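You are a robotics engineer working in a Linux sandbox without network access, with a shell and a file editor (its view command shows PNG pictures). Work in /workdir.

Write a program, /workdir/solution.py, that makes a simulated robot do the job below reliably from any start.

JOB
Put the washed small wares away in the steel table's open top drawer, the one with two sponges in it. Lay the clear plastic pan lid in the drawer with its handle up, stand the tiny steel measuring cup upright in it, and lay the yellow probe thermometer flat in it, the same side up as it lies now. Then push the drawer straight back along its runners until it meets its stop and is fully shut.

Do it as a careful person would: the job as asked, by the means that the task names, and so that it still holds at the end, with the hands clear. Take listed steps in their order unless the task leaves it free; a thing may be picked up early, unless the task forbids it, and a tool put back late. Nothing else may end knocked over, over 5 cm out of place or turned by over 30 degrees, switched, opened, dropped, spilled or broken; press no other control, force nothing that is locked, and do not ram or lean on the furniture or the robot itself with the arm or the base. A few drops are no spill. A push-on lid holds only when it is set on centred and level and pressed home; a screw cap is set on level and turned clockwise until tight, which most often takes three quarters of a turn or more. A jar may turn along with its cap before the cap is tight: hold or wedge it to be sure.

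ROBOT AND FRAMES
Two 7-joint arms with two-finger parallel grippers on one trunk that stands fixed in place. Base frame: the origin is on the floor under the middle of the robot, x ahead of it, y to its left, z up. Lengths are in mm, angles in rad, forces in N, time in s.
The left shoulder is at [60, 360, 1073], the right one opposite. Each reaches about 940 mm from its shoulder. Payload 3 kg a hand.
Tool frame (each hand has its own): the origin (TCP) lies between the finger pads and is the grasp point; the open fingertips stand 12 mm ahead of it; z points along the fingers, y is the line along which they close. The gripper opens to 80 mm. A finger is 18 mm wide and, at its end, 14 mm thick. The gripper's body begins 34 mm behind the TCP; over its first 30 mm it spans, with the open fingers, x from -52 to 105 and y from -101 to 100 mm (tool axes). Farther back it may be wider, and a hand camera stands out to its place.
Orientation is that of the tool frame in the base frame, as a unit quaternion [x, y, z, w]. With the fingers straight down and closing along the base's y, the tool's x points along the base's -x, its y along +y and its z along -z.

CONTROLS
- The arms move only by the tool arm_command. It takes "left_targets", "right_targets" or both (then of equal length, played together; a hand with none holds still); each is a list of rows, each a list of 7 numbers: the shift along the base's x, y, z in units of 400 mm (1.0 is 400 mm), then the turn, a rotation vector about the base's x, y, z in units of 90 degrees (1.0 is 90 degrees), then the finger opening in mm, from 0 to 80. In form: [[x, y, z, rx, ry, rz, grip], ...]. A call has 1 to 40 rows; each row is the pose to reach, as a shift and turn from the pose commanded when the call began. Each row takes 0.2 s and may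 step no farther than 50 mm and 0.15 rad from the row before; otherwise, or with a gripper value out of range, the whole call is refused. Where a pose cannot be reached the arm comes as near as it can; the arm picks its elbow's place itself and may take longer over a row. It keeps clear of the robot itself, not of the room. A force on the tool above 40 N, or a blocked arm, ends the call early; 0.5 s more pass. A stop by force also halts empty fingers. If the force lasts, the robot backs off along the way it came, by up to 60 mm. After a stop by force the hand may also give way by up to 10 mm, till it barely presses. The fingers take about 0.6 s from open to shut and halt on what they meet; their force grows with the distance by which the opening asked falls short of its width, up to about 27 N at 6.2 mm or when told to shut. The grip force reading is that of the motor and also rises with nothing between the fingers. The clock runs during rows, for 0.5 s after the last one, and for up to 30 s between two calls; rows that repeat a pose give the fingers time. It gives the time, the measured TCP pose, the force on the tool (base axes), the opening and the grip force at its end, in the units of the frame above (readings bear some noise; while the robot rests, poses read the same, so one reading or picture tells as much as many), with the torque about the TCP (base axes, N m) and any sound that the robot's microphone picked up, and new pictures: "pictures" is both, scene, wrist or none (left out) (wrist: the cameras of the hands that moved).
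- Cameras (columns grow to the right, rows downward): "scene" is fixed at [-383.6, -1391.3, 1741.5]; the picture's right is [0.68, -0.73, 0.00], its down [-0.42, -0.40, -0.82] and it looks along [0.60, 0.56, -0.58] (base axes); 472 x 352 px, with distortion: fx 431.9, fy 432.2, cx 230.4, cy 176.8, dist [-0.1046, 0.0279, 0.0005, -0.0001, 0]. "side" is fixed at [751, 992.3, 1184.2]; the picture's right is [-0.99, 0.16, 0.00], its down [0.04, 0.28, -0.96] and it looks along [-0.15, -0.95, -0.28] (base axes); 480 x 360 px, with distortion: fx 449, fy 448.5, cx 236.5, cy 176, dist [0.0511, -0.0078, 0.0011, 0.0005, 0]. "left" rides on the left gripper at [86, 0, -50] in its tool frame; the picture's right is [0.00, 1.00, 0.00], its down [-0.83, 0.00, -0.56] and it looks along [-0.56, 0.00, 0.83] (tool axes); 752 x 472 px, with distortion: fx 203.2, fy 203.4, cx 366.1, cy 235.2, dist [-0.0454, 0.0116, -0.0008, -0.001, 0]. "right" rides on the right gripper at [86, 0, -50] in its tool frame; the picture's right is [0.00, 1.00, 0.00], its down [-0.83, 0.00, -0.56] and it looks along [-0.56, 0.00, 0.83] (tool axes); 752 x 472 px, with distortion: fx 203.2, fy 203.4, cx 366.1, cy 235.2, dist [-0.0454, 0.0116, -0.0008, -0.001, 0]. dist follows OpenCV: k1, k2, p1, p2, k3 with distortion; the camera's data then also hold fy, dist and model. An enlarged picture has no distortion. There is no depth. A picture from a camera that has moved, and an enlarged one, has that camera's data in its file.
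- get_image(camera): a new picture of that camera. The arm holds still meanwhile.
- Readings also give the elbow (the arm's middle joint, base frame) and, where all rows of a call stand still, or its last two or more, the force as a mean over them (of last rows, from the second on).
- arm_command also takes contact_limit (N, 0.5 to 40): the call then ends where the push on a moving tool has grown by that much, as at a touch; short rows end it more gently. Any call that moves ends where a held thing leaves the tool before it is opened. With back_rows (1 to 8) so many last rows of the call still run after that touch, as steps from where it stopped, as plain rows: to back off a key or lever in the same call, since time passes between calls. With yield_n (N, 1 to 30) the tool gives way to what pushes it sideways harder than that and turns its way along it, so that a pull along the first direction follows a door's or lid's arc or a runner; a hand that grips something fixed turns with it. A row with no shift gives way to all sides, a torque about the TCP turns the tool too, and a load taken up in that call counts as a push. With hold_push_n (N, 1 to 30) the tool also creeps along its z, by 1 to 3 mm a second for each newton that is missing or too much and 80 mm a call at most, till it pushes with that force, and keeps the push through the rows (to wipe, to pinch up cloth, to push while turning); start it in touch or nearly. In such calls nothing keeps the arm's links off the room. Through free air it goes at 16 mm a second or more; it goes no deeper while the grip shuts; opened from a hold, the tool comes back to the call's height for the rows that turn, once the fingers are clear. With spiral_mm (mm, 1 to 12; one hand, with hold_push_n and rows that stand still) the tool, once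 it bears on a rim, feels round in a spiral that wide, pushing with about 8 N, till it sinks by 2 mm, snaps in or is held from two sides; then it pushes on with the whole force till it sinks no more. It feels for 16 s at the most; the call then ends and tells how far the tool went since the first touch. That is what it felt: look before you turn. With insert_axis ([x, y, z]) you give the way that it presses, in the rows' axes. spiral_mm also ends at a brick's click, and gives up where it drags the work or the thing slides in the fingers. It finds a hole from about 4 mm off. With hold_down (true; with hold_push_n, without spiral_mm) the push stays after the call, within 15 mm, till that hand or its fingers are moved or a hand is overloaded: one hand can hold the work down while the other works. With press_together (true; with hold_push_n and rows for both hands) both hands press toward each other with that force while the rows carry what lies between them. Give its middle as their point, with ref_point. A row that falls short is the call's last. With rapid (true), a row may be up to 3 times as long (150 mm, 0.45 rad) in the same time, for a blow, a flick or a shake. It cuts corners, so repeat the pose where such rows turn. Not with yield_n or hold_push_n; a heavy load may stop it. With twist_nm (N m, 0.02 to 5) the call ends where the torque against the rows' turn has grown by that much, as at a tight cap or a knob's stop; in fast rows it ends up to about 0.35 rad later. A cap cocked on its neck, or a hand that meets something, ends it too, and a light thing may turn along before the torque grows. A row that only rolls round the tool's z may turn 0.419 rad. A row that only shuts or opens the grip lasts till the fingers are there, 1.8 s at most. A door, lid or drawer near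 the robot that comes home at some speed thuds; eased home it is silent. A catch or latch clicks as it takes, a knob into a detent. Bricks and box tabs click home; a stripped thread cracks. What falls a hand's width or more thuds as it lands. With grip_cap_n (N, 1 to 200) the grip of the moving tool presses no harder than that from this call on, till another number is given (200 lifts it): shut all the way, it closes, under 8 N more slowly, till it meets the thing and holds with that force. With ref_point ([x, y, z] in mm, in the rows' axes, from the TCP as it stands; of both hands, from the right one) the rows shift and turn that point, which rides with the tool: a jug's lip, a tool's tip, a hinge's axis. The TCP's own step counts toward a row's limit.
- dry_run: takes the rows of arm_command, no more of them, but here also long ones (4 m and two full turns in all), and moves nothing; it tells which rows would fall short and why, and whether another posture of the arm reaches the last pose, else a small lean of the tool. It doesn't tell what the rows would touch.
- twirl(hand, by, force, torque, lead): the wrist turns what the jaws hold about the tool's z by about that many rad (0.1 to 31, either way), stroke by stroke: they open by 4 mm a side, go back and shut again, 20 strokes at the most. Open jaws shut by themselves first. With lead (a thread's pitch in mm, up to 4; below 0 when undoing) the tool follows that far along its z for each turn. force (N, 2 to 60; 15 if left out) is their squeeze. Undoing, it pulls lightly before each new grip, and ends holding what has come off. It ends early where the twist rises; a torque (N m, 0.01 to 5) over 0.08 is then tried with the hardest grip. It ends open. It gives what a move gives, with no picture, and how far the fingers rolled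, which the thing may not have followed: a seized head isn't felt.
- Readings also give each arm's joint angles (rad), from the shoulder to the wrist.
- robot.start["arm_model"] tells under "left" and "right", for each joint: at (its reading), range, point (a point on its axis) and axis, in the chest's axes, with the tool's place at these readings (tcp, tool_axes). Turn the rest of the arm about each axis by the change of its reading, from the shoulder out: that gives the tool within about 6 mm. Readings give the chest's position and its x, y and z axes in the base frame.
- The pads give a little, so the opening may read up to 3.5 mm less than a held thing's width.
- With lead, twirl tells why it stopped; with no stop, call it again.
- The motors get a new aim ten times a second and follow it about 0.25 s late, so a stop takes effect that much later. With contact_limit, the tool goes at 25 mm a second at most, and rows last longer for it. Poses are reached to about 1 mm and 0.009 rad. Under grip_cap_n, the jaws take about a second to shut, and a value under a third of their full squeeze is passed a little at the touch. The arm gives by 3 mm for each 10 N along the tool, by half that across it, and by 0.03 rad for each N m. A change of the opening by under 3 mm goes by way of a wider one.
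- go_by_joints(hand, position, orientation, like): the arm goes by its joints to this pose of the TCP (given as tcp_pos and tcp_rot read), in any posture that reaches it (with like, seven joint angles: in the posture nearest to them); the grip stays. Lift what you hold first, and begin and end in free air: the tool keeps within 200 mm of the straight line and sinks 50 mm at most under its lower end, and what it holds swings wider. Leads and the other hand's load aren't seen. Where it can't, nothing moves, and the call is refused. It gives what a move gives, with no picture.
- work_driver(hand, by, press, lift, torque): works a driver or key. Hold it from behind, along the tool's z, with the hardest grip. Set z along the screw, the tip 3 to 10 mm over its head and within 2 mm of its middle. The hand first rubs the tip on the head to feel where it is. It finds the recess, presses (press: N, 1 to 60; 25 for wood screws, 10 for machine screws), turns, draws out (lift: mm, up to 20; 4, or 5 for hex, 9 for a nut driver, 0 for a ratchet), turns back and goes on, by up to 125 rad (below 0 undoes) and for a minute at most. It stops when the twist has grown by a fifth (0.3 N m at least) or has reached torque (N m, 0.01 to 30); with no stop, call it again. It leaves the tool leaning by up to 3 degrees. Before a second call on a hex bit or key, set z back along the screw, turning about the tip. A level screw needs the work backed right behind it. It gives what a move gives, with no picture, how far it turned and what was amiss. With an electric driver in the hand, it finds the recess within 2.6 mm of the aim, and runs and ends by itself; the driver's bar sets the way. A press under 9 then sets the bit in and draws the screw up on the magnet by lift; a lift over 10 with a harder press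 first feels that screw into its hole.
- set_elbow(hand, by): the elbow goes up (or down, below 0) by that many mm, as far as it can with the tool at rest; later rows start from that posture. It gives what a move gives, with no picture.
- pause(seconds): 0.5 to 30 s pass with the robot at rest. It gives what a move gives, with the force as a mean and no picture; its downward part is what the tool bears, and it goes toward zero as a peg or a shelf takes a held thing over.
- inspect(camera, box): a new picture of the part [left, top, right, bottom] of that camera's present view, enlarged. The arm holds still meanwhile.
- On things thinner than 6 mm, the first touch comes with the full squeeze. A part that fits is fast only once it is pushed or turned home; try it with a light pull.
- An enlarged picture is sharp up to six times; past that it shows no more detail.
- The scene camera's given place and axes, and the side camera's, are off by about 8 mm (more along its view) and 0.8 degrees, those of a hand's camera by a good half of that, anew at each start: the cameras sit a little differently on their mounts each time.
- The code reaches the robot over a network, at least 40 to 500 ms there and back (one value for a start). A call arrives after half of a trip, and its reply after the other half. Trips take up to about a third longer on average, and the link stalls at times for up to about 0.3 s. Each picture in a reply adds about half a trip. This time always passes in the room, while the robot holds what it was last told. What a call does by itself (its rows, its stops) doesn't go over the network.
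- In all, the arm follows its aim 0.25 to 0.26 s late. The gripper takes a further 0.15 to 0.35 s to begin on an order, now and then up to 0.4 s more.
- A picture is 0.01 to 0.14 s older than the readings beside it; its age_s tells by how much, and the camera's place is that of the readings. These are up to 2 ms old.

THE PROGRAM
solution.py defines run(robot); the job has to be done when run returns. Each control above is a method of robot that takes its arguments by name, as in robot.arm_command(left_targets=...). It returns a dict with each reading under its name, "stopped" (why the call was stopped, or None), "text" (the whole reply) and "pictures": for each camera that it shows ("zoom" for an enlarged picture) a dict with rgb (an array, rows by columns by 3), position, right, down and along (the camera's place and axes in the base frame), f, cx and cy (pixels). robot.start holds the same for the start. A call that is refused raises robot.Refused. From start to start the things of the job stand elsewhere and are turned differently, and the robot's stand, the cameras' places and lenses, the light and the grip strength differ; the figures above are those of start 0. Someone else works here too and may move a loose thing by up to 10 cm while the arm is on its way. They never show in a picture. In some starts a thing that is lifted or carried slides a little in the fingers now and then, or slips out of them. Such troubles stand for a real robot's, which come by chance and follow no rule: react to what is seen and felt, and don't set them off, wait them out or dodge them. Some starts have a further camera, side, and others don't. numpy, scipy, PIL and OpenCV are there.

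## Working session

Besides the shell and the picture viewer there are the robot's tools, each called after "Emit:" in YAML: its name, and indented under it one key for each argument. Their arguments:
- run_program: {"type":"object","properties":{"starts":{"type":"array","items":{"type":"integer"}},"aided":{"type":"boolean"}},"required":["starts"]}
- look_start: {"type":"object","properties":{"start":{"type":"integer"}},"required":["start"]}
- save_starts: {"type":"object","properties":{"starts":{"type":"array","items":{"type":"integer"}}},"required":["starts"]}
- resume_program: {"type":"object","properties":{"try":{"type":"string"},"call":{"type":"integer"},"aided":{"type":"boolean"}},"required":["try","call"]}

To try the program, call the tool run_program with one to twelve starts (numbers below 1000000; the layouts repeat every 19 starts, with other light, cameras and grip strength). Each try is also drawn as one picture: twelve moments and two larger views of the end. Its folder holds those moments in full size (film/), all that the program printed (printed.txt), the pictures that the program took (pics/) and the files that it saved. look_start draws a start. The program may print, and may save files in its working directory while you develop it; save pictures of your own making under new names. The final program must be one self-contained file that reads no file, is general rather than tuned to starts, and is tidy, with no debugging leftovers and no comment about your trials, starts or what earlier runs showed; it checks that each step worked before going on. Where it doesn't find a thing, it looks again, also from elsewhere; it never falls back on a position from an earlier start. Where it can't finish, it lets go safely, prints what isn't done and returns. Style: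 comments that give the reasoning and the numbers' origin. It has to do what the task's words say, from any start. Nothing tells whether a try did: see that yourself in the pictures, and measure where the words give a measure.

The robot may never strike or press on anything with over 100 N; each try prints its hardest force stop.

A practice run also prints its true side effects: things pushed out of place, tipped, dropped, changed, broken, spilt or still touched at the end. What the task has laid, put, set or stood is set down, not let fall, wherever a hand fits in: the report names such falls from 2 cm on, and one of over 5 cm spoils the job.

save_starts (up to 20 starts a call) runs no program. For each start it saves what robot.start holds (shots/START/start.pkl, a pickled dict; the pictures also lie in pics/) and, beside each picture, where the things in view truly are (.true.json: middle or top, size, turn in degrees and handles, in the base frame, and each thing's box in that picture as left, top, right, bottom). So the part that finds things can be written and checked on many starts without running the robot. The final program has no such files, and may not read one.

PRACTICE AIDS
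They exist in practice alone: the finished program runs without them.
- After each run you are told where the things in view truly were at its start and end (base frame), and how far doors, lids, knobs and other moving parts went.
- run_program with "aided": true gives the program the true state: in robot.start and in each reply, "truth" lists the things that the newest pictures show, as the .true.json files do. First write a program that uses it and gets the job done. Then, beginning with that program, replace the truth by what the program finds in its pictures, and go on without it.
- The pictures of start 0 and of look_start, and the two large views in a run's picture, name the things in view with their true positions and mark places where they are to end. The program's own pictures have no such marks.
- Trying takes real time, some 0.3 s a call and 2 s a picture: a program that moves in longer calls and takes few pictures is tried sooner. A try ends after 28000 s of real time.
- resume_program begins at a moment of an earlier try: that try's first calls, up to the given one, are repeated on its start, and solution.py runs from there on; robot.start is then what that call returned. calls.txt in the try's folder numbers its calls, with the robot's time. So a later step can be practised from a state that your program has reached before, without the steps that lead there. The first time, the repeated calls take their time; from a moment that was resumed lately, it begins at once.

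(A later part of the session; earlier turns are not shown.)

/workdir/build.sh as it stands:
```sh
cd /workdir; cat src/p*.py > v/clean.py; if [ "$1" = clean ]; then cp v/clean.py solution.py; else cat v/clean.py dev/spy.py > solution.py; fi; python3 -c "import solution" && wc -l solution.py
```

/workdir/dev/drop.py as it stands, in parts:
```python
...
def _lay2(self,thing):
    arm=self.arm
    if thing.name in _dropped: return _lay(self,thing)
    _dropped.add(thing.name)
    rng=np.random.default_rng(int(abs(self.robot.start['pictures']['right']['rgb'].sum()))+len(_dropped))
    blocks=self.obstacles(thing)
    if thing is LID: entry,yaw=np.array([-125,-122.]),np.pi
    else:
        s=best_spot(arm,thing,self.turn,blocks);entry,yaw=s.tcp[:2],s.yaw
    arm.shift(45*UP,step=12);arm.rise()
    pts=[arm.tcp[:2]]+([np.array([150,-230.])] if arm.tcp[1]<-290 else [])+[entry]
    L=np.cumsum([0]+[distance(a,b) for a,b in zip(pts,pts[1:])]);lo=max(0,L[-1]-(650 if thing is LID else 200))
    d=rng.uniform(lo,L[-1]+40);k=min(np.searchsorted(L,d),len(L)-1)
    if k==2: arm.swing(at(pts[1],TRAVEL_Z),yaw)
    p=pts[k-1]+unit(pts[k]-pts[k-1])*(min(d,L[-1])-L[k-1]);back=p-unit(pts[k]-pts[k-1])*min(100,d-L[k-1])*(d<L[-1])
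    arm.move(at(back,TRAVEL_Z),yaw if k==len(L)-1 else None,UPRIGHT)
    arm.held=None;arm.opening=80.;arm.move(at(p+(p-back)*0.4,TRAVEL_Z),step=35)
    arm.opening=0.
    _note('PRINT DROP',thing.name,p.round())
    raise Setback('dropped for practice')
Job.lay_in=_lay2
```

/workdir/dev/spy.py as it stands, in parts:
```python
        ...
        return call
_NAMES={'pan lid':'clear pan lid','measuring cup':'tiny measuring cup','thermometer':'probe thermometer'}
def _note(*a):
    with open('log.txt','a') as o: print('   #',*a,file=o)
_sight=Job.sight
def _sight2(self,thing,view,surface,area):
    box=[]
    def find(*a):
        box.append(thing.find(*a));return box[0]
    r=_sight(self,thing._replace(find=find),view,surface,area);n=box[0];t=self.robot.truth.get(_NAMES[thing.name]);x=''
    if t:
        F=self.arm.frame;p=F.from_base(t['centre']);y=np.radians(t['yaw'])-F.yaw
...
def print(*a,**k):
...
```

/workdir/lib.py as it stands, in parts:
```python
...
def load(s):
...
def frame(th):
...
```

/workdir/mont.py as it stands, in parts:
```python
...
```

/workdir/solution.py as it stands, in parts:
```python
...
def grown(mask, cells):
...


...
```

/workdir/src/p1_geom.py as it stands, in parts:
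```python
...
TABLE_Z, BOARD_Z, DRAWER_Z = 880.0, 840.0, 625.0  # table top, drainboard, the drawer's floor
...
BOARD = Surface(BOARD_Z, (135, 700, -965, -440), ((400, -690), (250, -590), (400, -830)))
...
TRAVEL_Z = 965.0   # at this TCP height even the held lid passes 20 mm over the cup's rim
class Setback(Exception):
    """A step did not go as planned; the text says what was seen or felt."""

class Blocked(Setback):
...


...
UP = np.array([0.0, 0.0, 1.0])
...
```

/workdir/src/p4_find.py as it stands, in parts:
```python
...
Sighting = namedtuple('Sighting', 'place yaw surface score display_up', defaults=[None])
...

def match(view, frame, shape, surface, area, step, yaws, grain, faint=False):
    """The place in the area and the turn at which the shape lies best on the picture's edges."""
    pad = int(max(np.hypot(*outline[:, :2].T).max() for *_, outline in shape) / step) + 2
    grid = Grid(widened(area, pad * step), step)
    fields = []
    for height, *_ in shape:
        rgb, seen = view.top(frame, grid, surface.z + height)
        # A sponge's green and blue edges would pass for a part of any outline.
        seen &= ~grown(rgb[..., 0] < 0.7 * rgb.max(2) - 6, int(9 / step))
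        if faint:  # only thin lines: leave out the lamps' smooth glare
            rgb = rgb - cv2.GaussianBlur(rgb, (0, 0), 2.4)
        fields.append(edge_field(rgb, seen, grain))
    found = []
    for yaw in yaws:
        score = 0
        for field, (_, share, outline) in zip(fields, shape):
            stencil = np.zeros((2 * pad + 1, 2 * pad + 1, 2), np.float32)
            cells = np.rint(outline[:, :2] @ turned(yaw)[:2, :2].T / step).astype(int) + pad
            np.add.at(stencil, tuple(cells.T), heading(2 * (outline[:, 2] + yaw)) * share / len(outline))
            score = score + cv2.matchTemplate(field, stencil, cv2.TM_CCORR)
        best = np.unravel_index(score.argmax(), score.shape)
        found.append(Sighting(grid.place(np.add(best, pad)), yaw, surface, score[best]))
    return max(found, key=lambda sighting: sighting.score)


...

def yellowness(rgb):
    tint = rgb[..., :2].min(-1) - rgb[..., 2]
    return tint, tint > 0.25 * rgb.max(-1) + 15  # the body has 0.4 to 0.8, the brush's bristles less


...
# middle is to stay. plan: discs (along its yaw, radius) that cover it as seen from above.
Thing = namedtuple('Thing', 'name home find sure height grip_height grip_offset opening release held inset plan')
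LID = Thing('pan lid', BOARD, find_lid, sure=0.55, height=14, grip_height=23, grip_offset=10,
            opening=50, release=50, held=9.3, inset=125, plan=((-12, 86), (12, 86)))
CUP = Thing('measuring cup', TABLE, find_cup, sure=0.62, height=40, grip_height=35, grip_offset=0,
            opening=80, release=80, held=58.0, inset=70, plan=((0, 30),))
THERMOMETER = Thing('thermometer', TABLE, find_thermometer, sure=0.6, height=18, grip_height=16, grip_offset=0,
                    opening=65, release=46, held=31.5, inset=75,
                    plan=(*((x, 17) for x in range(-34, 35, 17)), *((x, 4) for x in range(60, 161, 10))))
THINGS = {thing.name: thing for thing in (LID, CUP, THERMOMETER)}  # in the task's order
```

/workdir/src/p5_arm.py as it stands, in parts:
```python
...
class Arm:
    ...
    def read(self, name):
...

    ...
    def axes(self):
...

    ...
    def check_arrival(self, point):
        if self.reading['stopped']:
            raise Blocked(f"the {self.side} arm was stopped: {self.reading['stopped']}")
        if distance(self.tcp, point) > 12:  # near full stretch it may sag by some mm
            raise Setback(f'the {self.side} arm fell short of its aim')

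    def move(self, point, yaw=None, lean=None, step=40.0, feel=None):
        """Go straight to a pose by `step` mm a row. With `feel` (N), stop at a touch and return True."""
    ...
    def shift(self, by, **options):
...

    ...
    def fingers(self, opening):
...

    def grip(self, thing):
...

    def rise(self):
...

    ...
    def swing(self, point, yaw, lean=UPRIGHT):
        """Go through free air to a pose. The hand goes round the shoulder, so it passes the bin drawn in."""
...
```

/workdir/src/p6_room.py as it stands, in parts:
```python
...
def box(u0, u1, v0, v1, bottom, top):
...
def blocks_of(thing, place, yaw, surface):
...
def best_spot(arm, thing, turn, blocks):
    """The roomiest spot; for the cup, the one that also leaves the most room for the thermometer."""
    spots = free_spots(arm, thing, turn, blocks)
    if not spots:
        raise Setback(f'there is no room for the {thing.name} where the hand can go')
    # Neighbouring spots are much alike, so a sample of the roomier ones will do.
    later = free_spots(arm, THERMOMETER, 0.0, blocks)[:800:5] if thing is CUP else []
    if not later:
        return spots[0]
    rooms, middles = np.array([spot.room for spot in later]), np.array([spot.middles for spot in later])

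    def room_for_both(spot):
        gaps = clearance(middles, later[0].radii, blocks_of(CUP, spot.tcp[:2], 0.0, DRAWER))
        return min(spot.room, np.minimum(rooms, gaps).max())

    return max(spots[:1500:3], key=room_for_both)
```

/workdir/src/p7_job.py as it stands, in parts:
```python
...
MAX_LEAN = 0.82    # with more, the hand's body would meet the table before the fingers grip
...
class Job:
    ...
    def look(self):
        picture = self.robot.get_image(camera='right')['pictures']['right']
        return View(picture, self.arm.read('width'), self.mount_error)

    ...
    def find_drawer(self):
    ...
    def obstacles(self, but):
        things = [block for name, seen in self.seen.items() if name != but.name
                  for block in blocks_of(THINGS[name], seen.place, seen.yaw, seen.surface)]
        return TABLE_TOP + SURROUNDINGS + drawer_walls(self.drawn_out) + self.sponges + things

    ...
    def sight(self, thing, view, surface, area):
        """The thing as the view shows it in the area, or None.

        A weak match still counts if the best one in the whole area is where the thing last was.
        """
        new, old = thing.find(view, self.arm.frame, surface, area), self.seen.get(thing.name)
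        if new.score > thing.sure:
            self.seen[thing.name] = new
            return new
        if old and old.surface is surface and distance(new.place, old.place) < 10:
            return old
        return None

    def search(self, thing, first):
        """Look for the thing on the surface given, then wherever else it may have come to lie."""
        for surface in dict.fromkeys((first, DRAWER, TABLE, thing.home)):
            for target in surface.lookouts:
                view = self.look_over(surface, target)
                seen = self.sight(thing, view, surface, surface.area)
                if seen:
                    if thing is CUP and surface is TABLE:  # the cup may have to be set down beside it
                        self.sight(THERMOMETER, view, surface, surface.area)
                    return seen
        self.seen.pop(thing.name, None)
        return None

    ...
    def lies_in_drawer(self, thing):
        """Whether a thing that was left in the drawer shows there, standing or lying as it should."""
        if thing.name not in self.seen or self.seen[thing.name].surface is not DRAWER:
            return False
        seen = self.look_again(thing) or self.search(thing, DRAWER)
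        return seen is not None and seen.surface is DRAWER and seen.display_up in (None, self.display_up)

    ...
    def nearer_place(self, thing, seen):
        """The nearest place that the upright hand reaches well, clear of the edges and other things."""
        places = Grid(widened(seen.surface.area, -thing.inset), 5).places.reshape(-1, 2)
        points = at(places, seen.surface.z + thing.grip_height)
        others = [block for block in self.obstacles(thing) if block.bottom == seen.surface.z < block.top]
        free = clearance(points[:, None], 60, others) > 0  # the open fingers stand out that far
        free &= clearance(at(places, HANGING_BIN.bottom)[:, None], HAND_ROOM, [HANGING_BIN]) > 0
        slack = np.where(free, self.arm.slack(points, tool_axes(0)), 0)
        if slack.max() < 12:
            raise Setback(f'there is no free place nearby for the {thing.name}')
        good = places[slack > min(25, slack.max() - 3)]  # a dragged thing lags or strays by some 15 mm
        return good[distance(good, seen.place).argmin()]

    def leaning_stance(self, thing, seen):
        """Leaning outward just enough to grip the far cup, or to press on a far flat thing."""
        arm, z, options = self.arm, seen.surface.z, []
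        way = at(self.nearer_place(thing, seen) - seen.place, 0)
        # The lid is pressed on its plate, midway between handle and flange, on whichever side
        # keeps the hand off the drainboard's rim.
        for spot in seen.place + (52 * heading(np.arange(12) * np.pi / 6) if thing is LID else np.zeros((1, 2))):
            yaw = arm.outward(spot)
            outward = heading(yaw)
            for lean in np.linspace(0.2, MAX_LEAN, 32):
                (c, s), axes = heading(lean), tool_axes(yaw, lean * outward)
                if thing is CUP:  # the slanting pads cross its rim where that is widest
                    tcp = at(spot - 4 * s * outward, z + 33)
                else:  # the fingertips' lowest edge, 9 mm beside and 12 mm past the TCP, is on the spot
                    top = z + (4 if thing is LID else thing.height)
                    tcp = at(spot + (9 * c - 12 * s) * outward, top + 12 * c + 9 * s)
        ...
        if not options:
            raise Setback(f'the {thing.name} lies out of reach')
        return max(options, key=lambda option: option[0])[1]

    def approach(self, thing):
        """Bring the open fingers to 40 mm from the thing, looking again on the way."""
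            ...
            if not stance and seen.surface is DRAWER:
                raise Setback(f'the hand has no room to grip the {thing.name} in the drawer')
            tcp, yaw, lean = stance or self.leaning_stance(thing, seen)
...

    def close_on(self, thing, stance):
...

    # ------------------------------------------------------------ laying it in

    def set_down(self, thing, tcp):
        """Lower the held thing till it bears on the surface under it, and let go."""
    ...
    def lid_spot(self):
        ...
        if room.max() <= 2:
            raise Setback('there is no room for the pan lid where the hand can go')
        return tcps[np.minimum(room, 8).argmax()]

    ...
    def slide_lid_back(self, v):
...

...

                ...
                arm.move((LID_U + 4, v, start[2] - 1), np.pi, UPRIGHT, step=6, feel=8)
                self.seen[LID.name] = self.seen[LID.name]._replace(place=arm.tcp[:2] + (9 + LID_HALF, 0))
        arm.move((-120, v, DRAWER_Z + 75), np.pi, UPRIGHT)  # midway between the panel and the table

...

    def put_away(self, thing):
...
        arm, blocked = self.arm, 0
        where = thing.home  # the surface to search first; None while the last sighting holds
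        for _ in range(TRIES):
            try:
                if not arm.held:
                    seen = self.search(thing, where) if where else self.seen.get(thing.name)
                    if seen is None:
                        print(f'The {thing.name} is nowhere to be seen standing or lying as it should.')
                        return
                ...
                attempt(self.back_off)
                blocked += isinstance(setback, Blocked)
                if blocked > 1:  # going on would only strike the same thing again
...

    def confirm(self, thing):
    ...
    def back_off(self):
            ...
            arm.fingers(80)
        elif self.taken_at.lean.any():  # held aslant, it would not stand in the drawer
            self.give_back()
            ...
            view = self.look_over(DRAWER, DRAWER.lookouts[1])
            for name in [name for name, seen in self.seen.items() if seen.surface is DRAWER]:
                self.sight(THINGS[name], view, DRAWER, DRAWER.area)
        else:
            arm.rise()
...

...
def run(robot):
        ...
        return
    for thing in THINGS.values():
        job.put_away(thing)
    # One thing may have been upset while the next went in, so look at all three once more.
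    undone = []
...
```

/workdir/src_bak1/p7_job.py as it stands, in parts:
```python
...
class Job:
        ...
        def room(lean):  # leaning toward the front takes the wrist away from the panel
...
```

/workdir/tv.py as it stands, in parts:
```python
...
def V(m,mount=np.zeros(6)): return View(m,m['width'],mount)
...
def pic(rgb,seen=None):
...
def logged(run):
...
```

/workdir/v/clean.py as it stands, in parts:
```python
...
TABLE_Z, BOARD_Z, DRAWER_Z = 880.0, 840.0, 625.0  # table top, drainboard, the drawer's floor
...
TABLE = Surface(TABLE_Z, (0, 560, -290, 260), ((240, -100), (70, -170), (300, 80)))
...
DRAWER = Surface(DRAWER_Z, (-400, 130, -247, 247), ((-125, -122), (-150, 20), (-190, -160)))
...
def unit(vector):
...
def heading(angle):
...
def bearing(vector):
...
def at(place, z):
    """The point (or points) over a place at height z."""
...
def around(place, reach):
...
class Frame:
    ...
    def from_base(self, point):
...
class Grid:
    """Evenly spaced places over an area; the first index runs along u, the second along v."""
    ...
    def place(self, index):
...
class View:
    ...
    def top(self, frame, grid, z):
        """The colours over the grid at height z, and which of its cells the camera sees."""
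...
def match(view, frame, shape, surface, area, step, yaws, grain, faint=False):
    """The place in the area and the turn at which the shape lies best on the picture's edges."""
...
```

View /workdir/v/a.png

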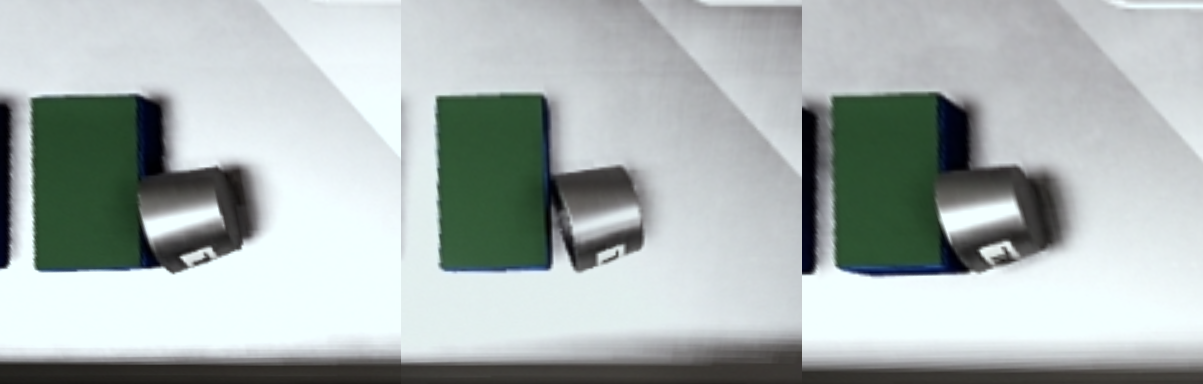

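```bash
cd /workdir && cat > t23.py <<'E'
from tv import *
import time
def shape(rf=24.7,a=0.6):
    r=(29.3+rf)/2;k=(29.3-rf)/40
    return ((27, a, np.array([(x, side * (r + k * x), side * (np.pi/2+k)) for x in range(-17, 18) for side in (-1, 1)])),
     (56, (1-a)/2, np.array([(16.5, y, 0) for y in range(-12, 13)])),
     (47, (1-a)/2, np.array([(-22.8, y, 0) for y in range(-10, 11)])))
def find(view,F,surface,area,S):
    rough=match(view,F,S,surface,area,2.0,np.radians(np.arange(0,360,8)),4.0)
    yaws=rough.yaw+np.radians([e+k for e in (0,180) for k in range(-8,9,2)])
    return match(view,F,S,surface,around(rough.place,8),1.0,yaws,2.5)
if __name__=='__main__':
  ms,F,e=logged('017_start117')
  for rf in (22,23.5,24.7,26):
    for m in ms:
        if m['n'] in (21,22,23):
            t=time.time();v=V(m,e);s=find(v,F,DRAWER,DRAWER.area,shape(rf))
            o=match(v,F,shape(rf),DRAWER,around(s.place,8),1.0,s.yaw+np.pi+np.radians(np.arange(-8,9,2)),2.5)
            print(rf,m['n'],s.place,round(np.degrees(s.yaw)),round(s.score,2),'reversed',round(o.score,2),round(time.time()-t,1))
  for run in ('017_start114','017_start115','017_start116','017_start118','016_start103','016_start104'):
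    ms,F,e=logged(run);out=[]
    for m in ms:
        if 'look_over' in m['label'] or 'lies_in' in m['label']:
            z=F.from_base(m['tcp']);S=DRAWER if z[0]<0 and z[2]<1000 else TABLE if z[1]>-450 else None
            if S: s=find(V(m,e),F,S,S.area,shape());out.append(f"{int(S.z)}:{s.score:.2f}{s.place.astype(int)}")
    print(run,*out)
E
python3 t23.py
```

```text
22 21 [-191.   11.] 106 0.6 reversed 0.41 1.6
22 22 [-197.    8.] 14 0.68 reversed 0.69 1.5
22 23 [  67. -218.] 2 0.6 reversed 0.49 1.5
23.5 21 [-191.   11.] 106 0.66 reversed 0.41 1.5
23.5 22 [-190.    6.] 196 0.66 reversed 0.7 1.5
23.5 23 [  67. -217.] 2 0.6 reversed 0.48 1.4
24.7 21 [-192.   12.] 104 0.68 reversed 0.44 1.5
24.7 22 [-190.    6.] 196 0.66 reversed 0.69 1.5
24.7 23 [  67. -217.] 2 0.59 reversed 0.47 1.5
26 21 [-192.   12.] 104 0.69 reversed 0.46 1.5
26 22 [-186.    6.] 200 0.71 reversed 0.67 1.5
26 23 [-192.   12.] 106 0.63 reversed 0.44 1.5
017_start114 625:0.47[-244  184] 880:0.65[345 260] 880:0.65[345 261] 625:0.74[-84  14] 880:0.65[344 261] 625:0.64[-77  15] 625:0.64[-84   8] 625:0.64[-77  15] 625:0.65[-77  15]
017_start115 625:0.45[-235  186] 880:0.76[215 236] 625:0.76[-79   8] 880:0.76[215 236] 625:0.72[-79  14] 625:0.71[-79  14] 625:0.72[-79  14] 625:0.72[-79  14]
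017_start116 625:0.46[-234  184] 880:0.70[284 235] 625:0.73[-88  -1] 880:0.72[284 236] 625:0.83[-82 -11] 625:0.83[-82 -11] 625:0.84[-81 -10] 625:0.83[-82 -11]
017_start118 625:0.53[  72 -217] 880:0.75[233 240] 880:0.69[  37 -116] 625:0.72[-93   6] 880:0.75[233 240] 625:0.64[-86   8] 625:0.65[-86   8] 625:0.65[-86   8] 625:0.65[-87   8]
016_start103 625:0.55[  73 -215] 880:0.77[196 226] 625:0.77[-177 -172] 880:0.77[196 227] 625:0.76[-165 -176] 625:0.77[-176 -171] 625:0.76[-176 -172] 625:0.76[-174 -172] 625:0.76[-175 -171]
016_start104 625:0.48[-245  183] 880:0.57[ 168 -252] 880:0.60[ 167 -257] 625:0.75[-84  13] 880:0.53[427 231] 625:0.71[-80  15] 625:0.71[-80  15] 625:0.70[-80  15] 625:0.70[-80  15]
```

```bash
cd /workdir && python3 - <<'E'
import json,glob
m=json.load(open(sorted(glob.glob('runs/015_start69/view_*.json'))[-1]))
for k in ('tiny measuring cup','sponge'): print(m['truth'].get(k))
E
```

```text
{'name': 'tiny measuring cup', 'centre': [709.0, -59.0, 644.0], 'size': [60.0, 60.0, 40.0], 'yaw': -59.0, 'tilt': 0, 'foot_top_z': [624.0, 664.0]}
{'name': 'sponge', 'centre': [771.0, 120.0, 641.0], 'corners': [[785.0, 62.0, 639.0], [829.0, 107.0, 642.0], [757.0, 179.0, 642.0], [712.0, 134.0, 642.0]], 'top_z': 657.0}
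```

```bash
cd /workdir && cat > t23.py <<'E'
from tv import *
import time
def fallen_cup_shape(eye, yaw):
    axis = unit(at(heading(yaw), 0.115))
    across = unit(np.cross(axis, eye))
    corners = np.array([(-20, 0), (-20, np.pi), (20, np.pi), (20, 0), (-20, 0)])
    along, angle = np.linspace(corners[:-1], corners[1:], 30, endpoint=False, axis=1).reshape(-1, 2).T
    points = np.outer(along, axis) + (27 + 0.115 * along)[:, None] * (heading(angle) @ [across, np.cross(across, axis)])
    flat = eye[:2] + (points[:, :2] - eye[:2]) * eye[2] / (eye[2] - points[:, 2:])
    return ((27, 1.0, np.c_[flat, bearing(np.gradient(flat, axis=0)) + np.pi / 2]),)
def find(view,frame,surface,area,dbg=False):
    def fit(place, yaw, reach, step):
        eye = frame.from_base(view.place) - at(place, surface.z + 27)
        return match(view, frame, fallen_cup_shape(eye, yaw), surface, around(place, reach), step, [0.0], 3.0)._replace(yaw=yaw)
    R=[fit(p,y,33,2.0) for p in Grid(area,65).places.reshape(-1,2) for y in np.radians(np.arange(0,360,15))]
    rough=max(R,key=lambda s:s.score)
    Fi=[fit(rough.place,y,12,1.0) for y in np.radians(np.arange(0,360,4))]
    if dbg: print('   rough',rough.place,round(rough.score,2),[int(100*s.score) for s in Fi[::3]])
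    return max(Fi,key=lambda s:s.score)
if __name__=='__main__':
  ms,F,e=logged('017_start117');ims=[]
  for m in ms:
        if m['n'] in (21,22,23):
            t=time.time();v=V(m,e);s=find(v,F,DRAWER,DRAWER.area,True)
            print(m['n'],s.place,round(np.degrees(s.yaw)),round(s.score,2),round(time.time()-t,1))
            g=Grid(around(s.place,70),0.4);rgb,seen=v.top(F,g,DRAWER_Z+27);im=np.clip(rgb,0,255).astype(np.uint8)
            for p in fallen_cup_shape(F.from_base(v.place)-at(s.place,652),s.yaw)[0][2]:
                i,j=((p[:2]+70)/0.4).round().astype(int);im[i-1:i+1,j-1:j+1]=(255,0,0)
            ims.append(pic(im))
  cv2.imwrite('v/a.png',np.hstack(ims))
  for run in ('017_start114','017_start116','016_start103'):
    ms,F,e=logged(run);out=[]
    for m in ms:
        if 'look_over' in m['label'] or 'lies_in' in m['label']:
            z=F.from_base(m['tcp']);S=DRAWER if z[0]<0 and z[2]<1000 else None
            if S and len(out)<3: s=find(V(m,e),F,S,S.area);out.append(f"{int(S.z)}:{s.score:.2f}{s.place.astype(int)}")
    print(run,*out)
E
python3 t23.py
```

```text
   rough [-243.  -14.] 0.58 [13, 13, 18, 11, 11, 15, 24, 28, 29, 34, 32, 21, 13, 8, 12, 18, 13, 11, 9, 2, 5, 14, 29, 47, 51, 28, 14, 9, 8, 10]
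21 [-245.   -3.] 284 0.54 5.1
   rough [  48. -150.] 0.6 [51, 46, 31, 22, 21, 15, 19, 24, 34, 39, 31, 21, 31, 43, 53, 58, 45, 30, 18, 17, 19, 17, 22, 25, 22, 23, 25, 22, 28, 40]
22 [  51. -150.] 180 0.59 5.1
   rough [  66. -272.] 0.59 [43, 38, 25, 14, 9, 8, 9, 6, 7, 9, 10, 11, 16, 35, 46, 45, 35, 21, 8, 2, 4, 8, 10, 12, 12, 12, 13, 17, 22, 36]
23 [  70. -274.] 172 0.47 5.5
017_start114 625:0.45[-248  183] 625:0.51[-221 -200] 625:0.60[-79  12]
017_start116 625:0.46[-248  180] 625:0.52[-221 -201] 625:0.57[-78 -12]
016_start103 625:0.45[ 82 -72] 625:0.55[-172 -175] 625:0.64[-177 -177]
```

View /workdir/v/a.png

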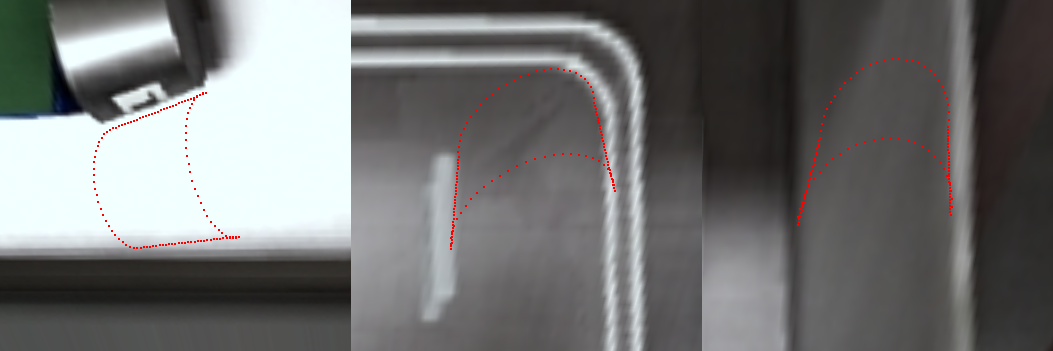

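```bash
cd /workdir && cat > t24.py <<'E'
from t23 import *
ms,F,e=logged('017_start117');ims=[]
for m in ms:
    if m['n'] in (21,22,23):
        v=V(m,e);s=find(v,F,DRAWER,(-192,-192,12,12),True)
        print(m['n'],s.place,round(np.degrees(s.yaw)),round(s.score,2))
        g=Grid(around(s.place,70),0.4);rgb,seen=v.top(F,g,DRAWER_Z+27);im=np.clip(rgb,0,255).astype(np.uint8)
        for p in fallen_cup_shape(F.from_base(v.place)-at(s.place,652),s.yaw)[0][2]:
            i,j=((p[:2]+70)/0.4).round().astype(int);im[i-1:i+1,j-1:j+1]=(255,0,0)
        ims.append(pic(im))
cv2.imwrite('v/a.png',np.hstack(ims))
E
python3 t24.py
```

```text
   rough [-195.   11.] 0.39 [28, 38, 41, 30, 19, 12, 9, 18, 45, 43, 28, 17, 13, 17, 26, 29, 32, 31, 20, 11, 9, 13, 24, 27, 27, 24, 13, 12, 10, 18]
21 [-191.   10.] 100 0.49
   rough [-193.   11.] 0.55 [39, 46, 42, 32, 21, 15, 19, 28, 51, 57, 39, 25, 21, 25, 31, 37, 42, 45, 30, 20, 20, 22, 29, 37, 38, 26, 22, 16, 18, 28]
22 [-191.   12.] 104 0.6
   rough [-195.   13.] 0.41 [30, 29, 33, 30, 14, 12, 14, 26, 42, 44, 30, 22, 21, 21, 23, 27, 33, 31, 23, 15, 22, 21, 24, 31, 38, 26, 20, 12, 11, 23]
23 [-191.   12.] 108 0.44
```

View /workdir/v/a.png

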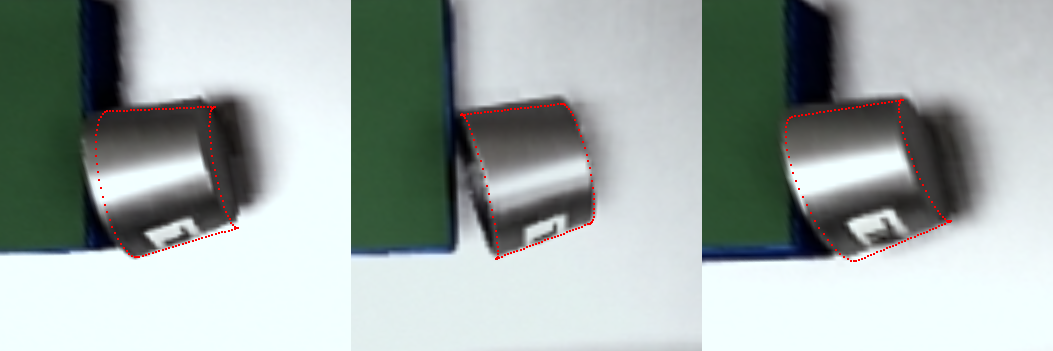

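```bash
cd /workdir && cp -r src src_bak3 && python3 - <<'E'
import re
def edit(path, pairs):
    s=open(path).read()
    for a,b in pairs:
        assert s.count(a)==1,(path,a,s.count(a))
        s=s.replace(a,b)
    open(path,'w').write(s)

edit('src/p1_geom.py',[
('''class Blocked(Setback):
    """A move through what should have been free air was stopped."""
''','''class Impasse(Setback):
    """A setback that trying again will hardly cure: a blocked move, or a want of room."""
'''),
])
s=open('src/p5_arm.py').read().replace('raise Blocked','raise Impasse');open('src/p5_arm.py','w').write(s)
edit('src/p6_room.py',[("raise Setback(f'there is no room","raise Impasse(f'there is no room")])

edit('src/p4_find.py',[
('''def match(view,''','''def spongy(rgb):
    return rgb[..., 0] < 0.7 * rgb.max(-1) - 6  # green or blue, and so short of red


def match(view,'''),
('''        # A sponge's green and blue edges would pass for a part of any outline.
        seen &= ~grown(rgb[..., 0] < 0.7 * rgb.max(2) - 6, int(9 / step))
''','''        seen &= ~grown(spongy(rgb), int(9 / step))  # their edges would pass for a part of any outline
'''),
('''def yellowness(rgb):''','''def fallen_cup_shape(eye, yaw):
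    """The cup on its side with its mouth toward yaw, as it shows from eye (taken from its middle).

    It is 40 mm long and 27 mm in radius at its middle, and widens by 0.115 mm a mm. The outline
    runs over the foot, along one side, back over the rim and along the other side.
    """
    axis = unit(at(heading(yaw), 0.115))
    across = unit(np.cross(axis, eye))
    corners = np.array([(-20, 0), (-20, np.pi), (20, np.pi), (20, 0), (-20, 0)])
    along, angle = np.linspace(corners[:-1], corners[1:], 30, endpoint=False, axis=1).reshape(-1, 2).T
    spokes = heading(angle) @ [across, np.cross(across, axis)]
    points = np.outer(along, axis) + (27 + 0.115 * along)[:, None] * spokes
    level = eye[:2] + (points[:, :2] - eye[:2]) * eye[2] / (eye[2] - points[:, 2:])
    return ((27, 1.0, np.c_[level, bearing(np.gradient(level, axis=0)) + np.pi / 2]),)


def find_fallen_cup(view, frame, surface, area):
    """It shows as a dark spot on the drawer's bright floor; its outline tells which way it lies."""
    grid = Grid(area, 2.0)
    rgb, seen = view.top(frame, grid, surface.z + 27)
    floor = cv2.morphologyEx(rgb.mean(2), cv2.MORPH_CLOSE, np.ones((45, 45)))  # with all under 90 mm filled in
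    dark = (rgb.mean(2) < 0.6 * floor) & seen & ~spongy(rgb)
    share = cv2.blur(dark.astype(np.float32), (25, 25), borderType=cv2.BORDER_CONSTANT)
    place = grid.place(np.unravel_index(share.argmax(), share.shape))
    eye = frame.from_base(view.place) - at(place, surface.z + 27)
    fits = [match(view, frame, fallen_cup_shape(eye, yaw), surface, around(place, 20), 1.0, [0.0], 3.0)._replace(yaw=yaw)
            for yaw in np.radians(np.arange(0, 360, 4))]
    return max(fits, key=lambda sighting: sighting.score)


def yellowness(rgb):'''),
("'name home find","'name surfaces find"),
("Thing('pan lid', BOARD,","Thing('pan lid', (DRAWER, TABLE, BOARD),"),
("Thing('measuring cup', TABLE,","Thing('measuring cup', (DRAWER, TABLE),"),
("Thing('thermometer', TABLE,","Thing('thermometer', (DRAWER, TABLE),"),
('''THINGS = {thing.name: thing for thing in (LID, CUP, THERMOMETER)}  # in the task's order
''','''# Only the long fall into the drawer can topple the cup. Gripped 5 mm over its axis, it clears the palm.
FALLEN_CUP = CUP._replace(name='fallen cup', surfaces=(DRAWER,), find=find_fallen_cup, sure=0.4,
                          height=58, grip_height=32, held=53.0, plan=((0, 36),))
'''),
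])

s=open('src/p7_job.py').read()
s=s.replace('self.seen[thing.name]','self.seen[thing]').replace('self.seen.get(thing.name)','self.seen.get(thing)').replace('self.seen.pop(thing.name','self.seen.pop(thing').replace('self.seen[LID.name]','self.seen[LID]').replace('thing.name not in self.seen','thing not in self.seen').replace('isinstance(setback, Blocked)','isinstance(setback, Impasse)')
open('src/p7_job.py','w').write(s)
edit('src/p7_job.py',[
('''        things = [block for name, seen in self.seen.items() if name != but.name
                  for block in blocks_of(THINGS[name], seen.place, seen.yaw, seen.surface)]
''','''        things = [block for thing, seen in self.seen.items() if thing is not but
                  for block in blocks_of(thing, seen.place, seen.yaw, seen.surface)]
'''),
("(first, DRAWER, TABLE, thing.home)","(first, *thing.surfaces)"),
('''            for name in [name for name, seen in self.seen.items() if seen.surface is DRAWER]:
                self.sight(THINGS[name], view, DRAWER, DRAWER.area)
''','''            for thing in [thing for thing, seen in self.seen.items() if seen.surface is DRAWER]:
                self.sight(thing, view, DRAWER, DRAWER.area)
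'''),
('''    def put_away(self, thing):
''','''    def put_away(self, thing, where):
'''),
('''        """Take the thing and lay it in, starting afresh from wherever it is after each setback."""
        arm, blocked = self.arm, 0
        where = thing.home  # the surface to search first; None while the last sighting holds
''','''        """Take the thing and lay it in, starting afresh from wherever it is after each setback.

        where is the surface to search first, or None while the last sighting holds.
        """
        arm, impasses = self.arm, 0
'''),
('''                blocked += isinstance(setback, Impasse)
                if blocked > 1:  # going on would only strike the same thing again
''','''                impasses += isinstance(setback, Impasse)
                if impasses > 1:  # going on would only meet the same obstacle again
'''),
('''                    if seen is None:
                        print(f'The {thing.name} is nowhere''','''                    if seen is None and thing is CUP and self.search(FALLEN_CUP, DRAWER):
                        self.stand_cup_up()
                        where = TABLE
                        continue
                    if seen is None:
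                        print(f'The {thing.name} is nowhere'''),
("elif self.taken_at.lean.any():  # held aslant, it would not stand in the drawer","elif self.taken_at.lean.any() or arm.held is FALLEN_CUP:  # so held, it would not stand in the drawer"),
("raise Setback(f'there is no free place","raise Impasse(f'there is no free place"),
("raise Setback(f'the {thing.name} lies out of reach')","raise Impasse(f'the {thing.name} lies out of reach')"),
("raise Setback(f'the hand has no room","raise Impasse(f'the hand has no room"),
("raise Setback('there is no room for the pan lid","raise Impasse('there is no room for the pan lid"),
('''    # ------------------------------------------------------------ laying it in
''','''    def stand_cup_up(self):
        """Take the fallen cup to the table, where the hand has room to lean, and tip it onto its foot.

        Its centre of mass is 16 mm over a foot of 25 mm radius, so it rights itself from a slant
        of up to 1.0 rad. It lies at 1.46 rad, and the hand's lean takes 0.82 off that.
        """
        arm = self.arm
        self.close_on(FALLEN_CUP, self.approach(FALLEN_CUP))
        place = self.nearer_place(CUP, Sighting(np.array([150, -150]), 0.0, TABLE, 0.0))
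        tcp, outward = at(place, TABLE_Z + FALLEN_CUP.grip_height), arm.outward(place)
        arm.shift(45 * UP, step=12)
        arm.rise()
        arm.swing(at(place, TRAVEL_Z), outward - self.turn)
        if np.cos(self.turn) < 0:  # the camera is over the foot and would meet the table: change the grip
            arm.move(tcp + 15 * UP, step=15)
            self.set_down(FALLEN_CUP, tcp)
            arm.rise()
            arm.swing(at(place, TRAVEL_Z), outward)
            arm.move(tcp, step=8, feel=6)
            arm.grip(FALLEN_CUP)
            arm.rise()
        arm.move(tcp + 25 * UP, outward, MAX_LEAN * heading(outward))
        self.set_down(FALLEN_CUP, tcp)
        arm.shift(-90 * arm.axes[:, 2], step=10)

    # ------------------------------------------------------------ laying it in
'''),
('''    for thing in THINGS.values():
        job.put_away(thing)
''','''    job.put_away(LID, BOARD)
    job.put_away(CUP, TABLE)
    job.put_away(THERMOMETER, TABLE)
'''),
('''    for thing in THINGS.values():
        if not job.confirm''','''    for thing in (LID, CUP, THERMOMETER):
        if not job.confirm'''),
])
edit('dev/spy.py',[
("'thermometer':'probe thermometer'}","'thermometer':'probe thermometer','fallen cup':'tiny measuring cup'}"),
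('''    box=[]
    def find(*a):
        box.append(thing.find(*a));return box[0]
    r=_sight(self,thing._replace(find=find),view,surface,area);n=box[0];''','''    r=_sight(self,thing,view,surface,area);n=_box.pop();'''),
('''_sight=Job.sight
''','''_sight=Job.sight;_box=[]
def _rec(f):
    def g(*a):
        _box.append(f(*a));return _box[-1]
    return g
LID,CUP,THERMOMETER,FALLEN_CUP=(t._replace(find=_rec(t.find)) for t in (LID,CUP,THERMOMETER,FALLEN_CUP))
'''),
])
E
cat > dev/topple.py <<'E'

# ---- practice only: let the cup fall aslant into the drawer, several times; the other things are left out ----
def _run(robot):
    job=Job(robot);job.find_drawer();arm=job.arm
    rng=np.random.default_rng(int(abs(robot.start['pictures']['right']['rgb'].sum())))
    lay=Job.lay_in;n=[0]
    def lay2(self,thing):
        if thing is not CUP or n[0]>=3: return lay(self,thing)
        n[0]+=1
        arm.shift(45*UP,step=12);arm.rise()
        p=np.array([rng.uniform(-200,-110),rng.uniform(-150,-20)]);o=arm.outward(p)
        arm.swing(at(p,TRAVEL_Z),o+np.pi)
        a=o+rng.uniform(-1.5,1.5)
        arm.swing(at(p,TRAVEL_Z),a,rng.uniform(0.95,1.2)*heading(a))
        arm.fingers(80);_note('PRINT DROP',p.round(),round(np.degrees(a)))
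        arm.swing(at(p,TRAVEL_Z),o+np.pi)
        raise Setback('dropped for practice')
    Job.lay_in=lay2;Job.may_stay=lambda s,t,seen: n[0]>=3
    globals()['TRIES']=14
    job.put_away(CUP,TABLE)
    Job.lay_in=lay
    print(job.confirm(CUP))
E
sh build.sh && cat dev/topple.py >> solution.py && awk 'length > 120 {print FILENAME": "FNR": "length}' src/*.py; grep -n "THINGS\|\.home" src/*.py
cat > t24.py <<'E'
from tv import *
ms,F,e=logged('017_start117')
for m in ms:
    if m['n'] in (21,22,23):
        s=find_fallen_cup(V(m,e),F,DRAWER,DRAWER.area);print(m['n'],s.place,round(np.degrees(s.yaw)),round(s.score,2))
for run in ('017_start114','017_start116','016_start103'):
    ms,F,e=logged(run);out=[]
    for m in ms:
        if 'look_over' in m['label'] or 'lies_in' in m['label']:
            z=F.from_base(m['tcp']);S=DRAWER if z[0]<0 and z[2]<1000 else None
            if S and len(out)<3: s=find_fallen_cup(V(m,e),F,S,S.area);out.append(f"{int(S.z)}:{s.score:.2f}{s.place.astype(int)}")
    print(run,*out)
E
python3 t24.py
```

```text
1340 solution.py
src/p4_find.py: 93: 121
src/p4_find.py: 127: 121
21 [  64. -169.] 164 0.39
22 [ -29. -148.] 276 0.43
23 [-303. -242.] 60 0.37
017_start114 625:0.29[  86 -234] 625:0.54[  62 -158] 625:0.36[-333  -25]
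017_start116 625:0.29[  86 -232] 625:0.55[  60 -157] 625:0.28[  72 -233]
016_start103 625:0.45[ 82 -72] 625:0.31[ 86 -10] 625:0.29[-290  203]
```

```bash
cd /workdir && python3 - <<'E'
p='src/p4_find.py';s=open(p).read()
a='''    grid = Grid(area, 2.0)
    rgb, seen = view.top(frame, grid, surface.z + 27)
'''
b='''    # Only where the hand could get at it: farther in, the table's edge and shadow are dark as well.
    grid = Grid(np.clip(area, (-280, -280, -225, -225), (-30, -30, 225, 225)), 2.0)
    rgb, seen = view.top(frame, grid, surface.z + 27)
'''
assert a in s;s=s.replace(a,b)
a='''    fits = [match(view, frame, fallen_cup_shape(eye, yaw), surface, around(place, 20), 1.0, [0.0], 3.0)._replace(yaw=yaw)
            for yaw in np.radians(np.arange(0, 360, 4))]
'''
b='''    fits = [match(view, frame, fallen_cup_shape(eye, yaw), surface, around(place, 20), 1.0, [0.0], 3.0)
            ._replace(yaw=yaw) for yaw in np.radians(np.arange(0, 360, 4))]
'''
assert a in s;s=s.replace(a,b)
a='''THERMOMETER = Thing('thermometer', (DRAWER, TABLE), find_thermometer, sure=0.6, height=18, grip_height=16, grip_offset=0,
                    opening=65,'''
b='''THERMOMETER = Thing('thermometer', (DRAWER, TABLE), find_thermometer, sure=0.6, height=18, grip_height=16,
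                    grip_offset=0, opening=65,'''
assert a in s;s=s.replace(a,b)
open(p,'w').write(s)
E
sh build.sh && cat dev/topple.py >> solution.py; python3 t24.py
```

```text
1341 solution.py
21 [-192.   11.] 100 0.48
22 [ -34. -148.] 92 0.41
23 [-191.   13.] 108 0.44
017_start114 625:0.45[-247  181] 625:0.56[-81  14] 625:0.61[-79  12]
017_start116 625:0.46[-248  181] 625:0.54[-86   0] 625:0.36[-104  -93]
016_start103 625:0.45[-247  181] 625:0.55[-172 -175] 625:0.65[-177 -177]
```

```bash
cd /workdir && cat > t25.py <<'E'
from tv import *
ims=[]
for run,ns in (('017_start117',(21,22,23)),('017_start114',None)):
  ms,F,e=logged(run)
  if ns is None: ns=[m['n'] for m in ms if ('look_over' in m['label'] or 'lies_in' in m['label']) and F.from_base(m['tcp'])[0]<0 and m['tcp'][2]<1000][:1]
  for m in ms:
    if m['n'] in ns:
        grid=Grid((-280,-30,-225,225),2.0);rgb,seen=V(m,e).top(F,grid,652)
        floor = cv2.morphologyEx(rgb.mean(2), cv2.MORPH_CLOSE, np.ones((45, 45)))
        dark = (rgb.mean(2) < 0.6 * floor) & seen & ~spongy(rgb)
        share = cv2.blur(dark.astype(np.float32), (25, 25), borderType=cv2.BORDER_CONSTANT)
        print(share.max(),share[44,118])
        ims.append(np.vstack([pic(rgb,seen),pic(np.dstack([dark*255]*3))]))
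cv2.imwrite('v/a.png',cv2.resize(np.hstack(ims),None,fx=1.5,fy=1.5))
E
python3 t25.py
```

```text
0.7792 0.704
0.7488 0.6288
0.752 0.6656
0.3248 0.0592
```

View /workdir/v/a.png

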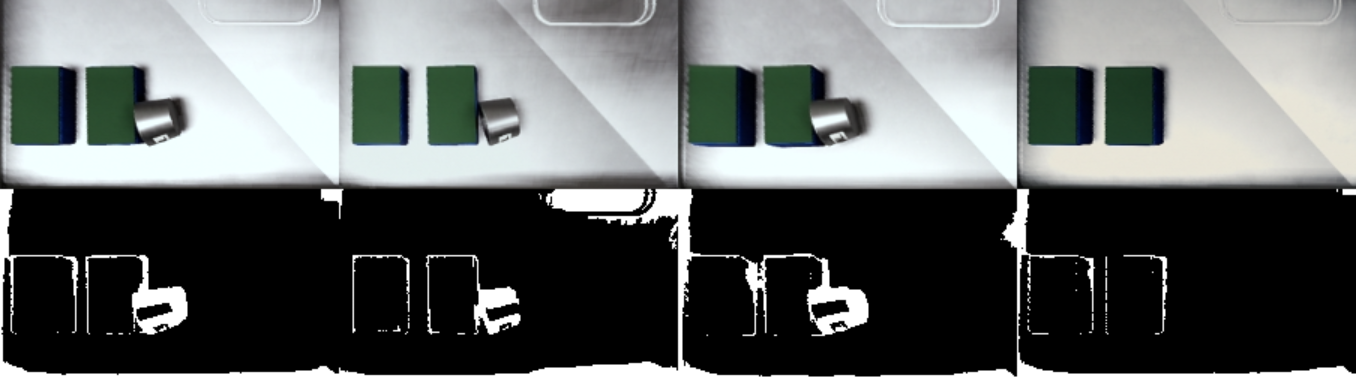

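```bash
cd /workdir && python3 - <<'E'
p='src/p4_find.py';s=open(p).read()
i=s.index("    floor = cv2.morphologyEx(");j=s.index("def yellowness")
s=s[:i]+'''    # The floor's own brightness: without the lid's thin streaks, and with all under 90 mm filled in.
    floor = cv2.morphologyEx(cv2.medianBlur(rgb.mean(2).clip(0, 255).astype(np.uint8), 9),
                             cv2.MORPH_CLOSE, np.ones((45, 45)))
    dark = (rgb.mean(2) < 0.6 * floor) & seen & ~spongy(rgb)
    share = cv2.blur(dark.astype(np.float32), (25, 25), borderType=cv2.BORDER_CONSTANT)
    place = grid.place(np.unravel_index(share.argmax(), share.shape))
    eye = frame.from_base(view.place) - at(place, surface.z + 27)
    fits = {yaw: match(view, frame, fallen_cup_shape(eye, yaw), surface, around(place, 20), 1.0, [0.0], 3.0)
            for yaw in np.radians(np.arange(0, 360, 4))}
    yaw = max(fits, key=lambda yaw: fits[yaw].score)
    return Sighting(fits[yaw].place, yaw, surface, (fits[yaw].score + share.max()) / 2)


'''+s[j:]
s=s.replace("find=find_fallen_cup, sure=0.4,","find=find_fallen_cup, sure=0.5,")
open(p,'w').write(s)
E
sh build.sh && cat dev/topple.py >> solution.py; python3 t24.py
```

```text
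1344 solution.py
21 [-192.   11.] 100 0.62
22 [-191.   12.] 104 0.64
23 [-191.   12.] 104 0.59
017_start114 625:0.39[-247  181] 625:0.65[-81  14] 625:0.76[-79  12]
017_start116 625:0.40[-248  181] 625:0.68[-86   0] 625:0.50[-104  -93]
016_start103 625:0.40[-247  181] 625:0.66[-172 -175] 625:0.63[-177 -177]
```

Emit:
run_program:
  starts: [77,78,85]
  aided: true

```text
start 77: the program ran to its end; ended at 51 s after 33 calls; force stops 0; side effects: measuring cup tipped; measuring cup was dropped, not set down; tiny measuring cup was let fall 29 cm into its place; picture: runs/018_start77/film.png
truly, at the start (base frame, mm): clear pan lid middle [495.0, -812.0, 852.0], turned -54.0 degrees; landing table top drawer tray top [606.0, -171.0, 625.0], turned -135.0 degrees; tiny measuring cup middle [719.0, -608.0, 900.0], turned -89.0 degrees; probe thermometer middle [750.0, -281.0, 889.0], turned -133.0 degrees; landing table top drawer middle [535.0, -100.0, 685.0], slid to 330.0 (shut 0.0, open 440.0)
truly, at the end (base frame, mm): clear pan lid middle [495.0, -812.0, 852.0], turned -54.0 degrees; landing table top drawer tray top [606.0, -171.0, 625.0], turned -135.0 degrees; tiny measuring cup middle [417.0, -129.0, 652.0], turned 66.0 degrees; probe thermometer middle [750.0, -281.0, 889.0], turned -133.0 degrees; landing table top drawer middle [535.0, -100.0, 685.0], slid to 330.0 (shut 0.0, open 440.0); sponge middle [559.0, -21.0, 641.0]; sponge middle [629.0, 50.0, 641.0]
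truly, parts that move: landing table top drawer slides from 0 (shut) to 440 (open) mm: 330 at the start, 330 to 330 on the way, 330 at the end; sanitizer pail bail turns from 0 (shut) to 220 (open) degrees: -0 at the start, -0 to -0 on the way, -0 at the end; suds pail bail turns from 0 (shut) to 220 (open) degrees: -0 at the start, -0 to -0 on the way, -0 at the end
Setback: dropped for practice.
Setback: the hand has no room to grip the measuring cup in the drawer.
Setback: the hand has no room to grip the measuring cup in the drawer.
True

start 78: the program ran to its end; ended at 106 s after 62 calls; force stops 0; side effects: measuring cup was dropped, not set down; tiny measuring cup was let fall 31 cm into its place; picture: runs/018_start78/film.png
truly, at the start (base frame, mm): clear pan lid middle [382.0, -841.0, 852.0], turned 87.0 degrees; landing table top drawer tray top [748.0, -30.0, 625.0], turned -135.0 degrees; tiny measuring cup middle [835.0, -425.0, 900.0], turned 119.0 degrees; probe thermometer middle [779.0, -175.0, 889.0], turned 72.0 degrees; landing table top drawer middle [676.0, 42.0, 685.0], slid to 330.0 (shut 0.0, open 440.0)
truly, at the end (base frame, mm): clear pan lid middle [382.0, -841.0, 852.0], turned 87.0 degrees; landing table top drawer tray top [748.0, -30.0, 625.0], turned -135.0 degrees; tiny measuring cup middle [522.0, 44.0, 644.0], turned 159.0 degrees; probe thermometer middle [779.0, -175.0, 889.0], turned 72.0 degrees; landing table top drawer middle [676.0, 42.0, 685.0], slid to 330.1 (shut 0.0, open 440.0); sponge middle [700.0, 120.0, 641.0]; sponge middle [771.0, 191.0, 641.0]
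truly, parts that move: landing table top drawer slides from 0 (shut) to 440 (open) mm: 330 at the start, 330 to 330.1 on the way, 330.1 at the end; sanitizer pail bail turns from 0 (shut) to 220 (open) degrees: -0 at the start, -0 to -0 on the way, -0 at the end; landing table middle drawer slides from 0 (shut) to 440 (open) mm: -0 at the start, -0 to -0 on the way, -0 at the end
Setback: dropped for practice.
Setback: dropped for practice.
Setback: dropped for practice.
True

start 85: the program ran to its end; ended at 65 s after 33 calls; force stops 0; side effects: measuring cup tipped; measuring cup was dropped, not set down; tiny measuring cup was let fall 30 cm into its place; picture: runs/018_start85/film.png
truly, at the start (base frame, mm): clear pan lid middle [463.0, -897.0, 852.0], turned -24.0 degrees; landing table top drawer tray top [677.0, -101.0, 625.0], turned -135.0 degrees; tiny measuring cup middle [644.0, -422.0, 900.0], turned -91.0 degrees; probe thermometer middle [775.0, -229.0, 889.0], turned -103.0 degrees; landing table top drawer middle [606.0, -29.0, 685.0], slid to 330.0 (shut 0.0, open 440.0)
truly, at the end (base frame, mm): clear pan lid middle [463.0, -897.0, 852.0], turned -24.0 degrees; landing table top drawer tray top [677.0, -101.0, 625.0], turned -135.0 degrees; tiny measuring cup middle [519.0, -9.0, 644.0], turned 111.0 degrees; probe thermometer middle [775.0, -229.0, 889.0], turned -103.0 degrees; landing table top drawer middle [606.0, -29.0, 685.0], slid to 330.0 (shut 0.0, open 440.0); sponge middle [629.0, 50.0, 641.0]; sponge middle [700.0, 120.0, 641.0]
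truly, parts that move: landing table top drawer slides from 0 (shut) to 440 (open) mm: 330 at the start, 330 to 330 on the way, 330 at the end; sanitizer pail bail turns from 0 (shut) to 220 (open) degrees: -0 at the start, -0 to -0 on the way, -0 at the end
Setback: dropped for practice.
Setback: the hand has no room to grip the measuring cup in the drawer.
Setback: the hand has no room to grip the measuring cup in the drawer.
True
```

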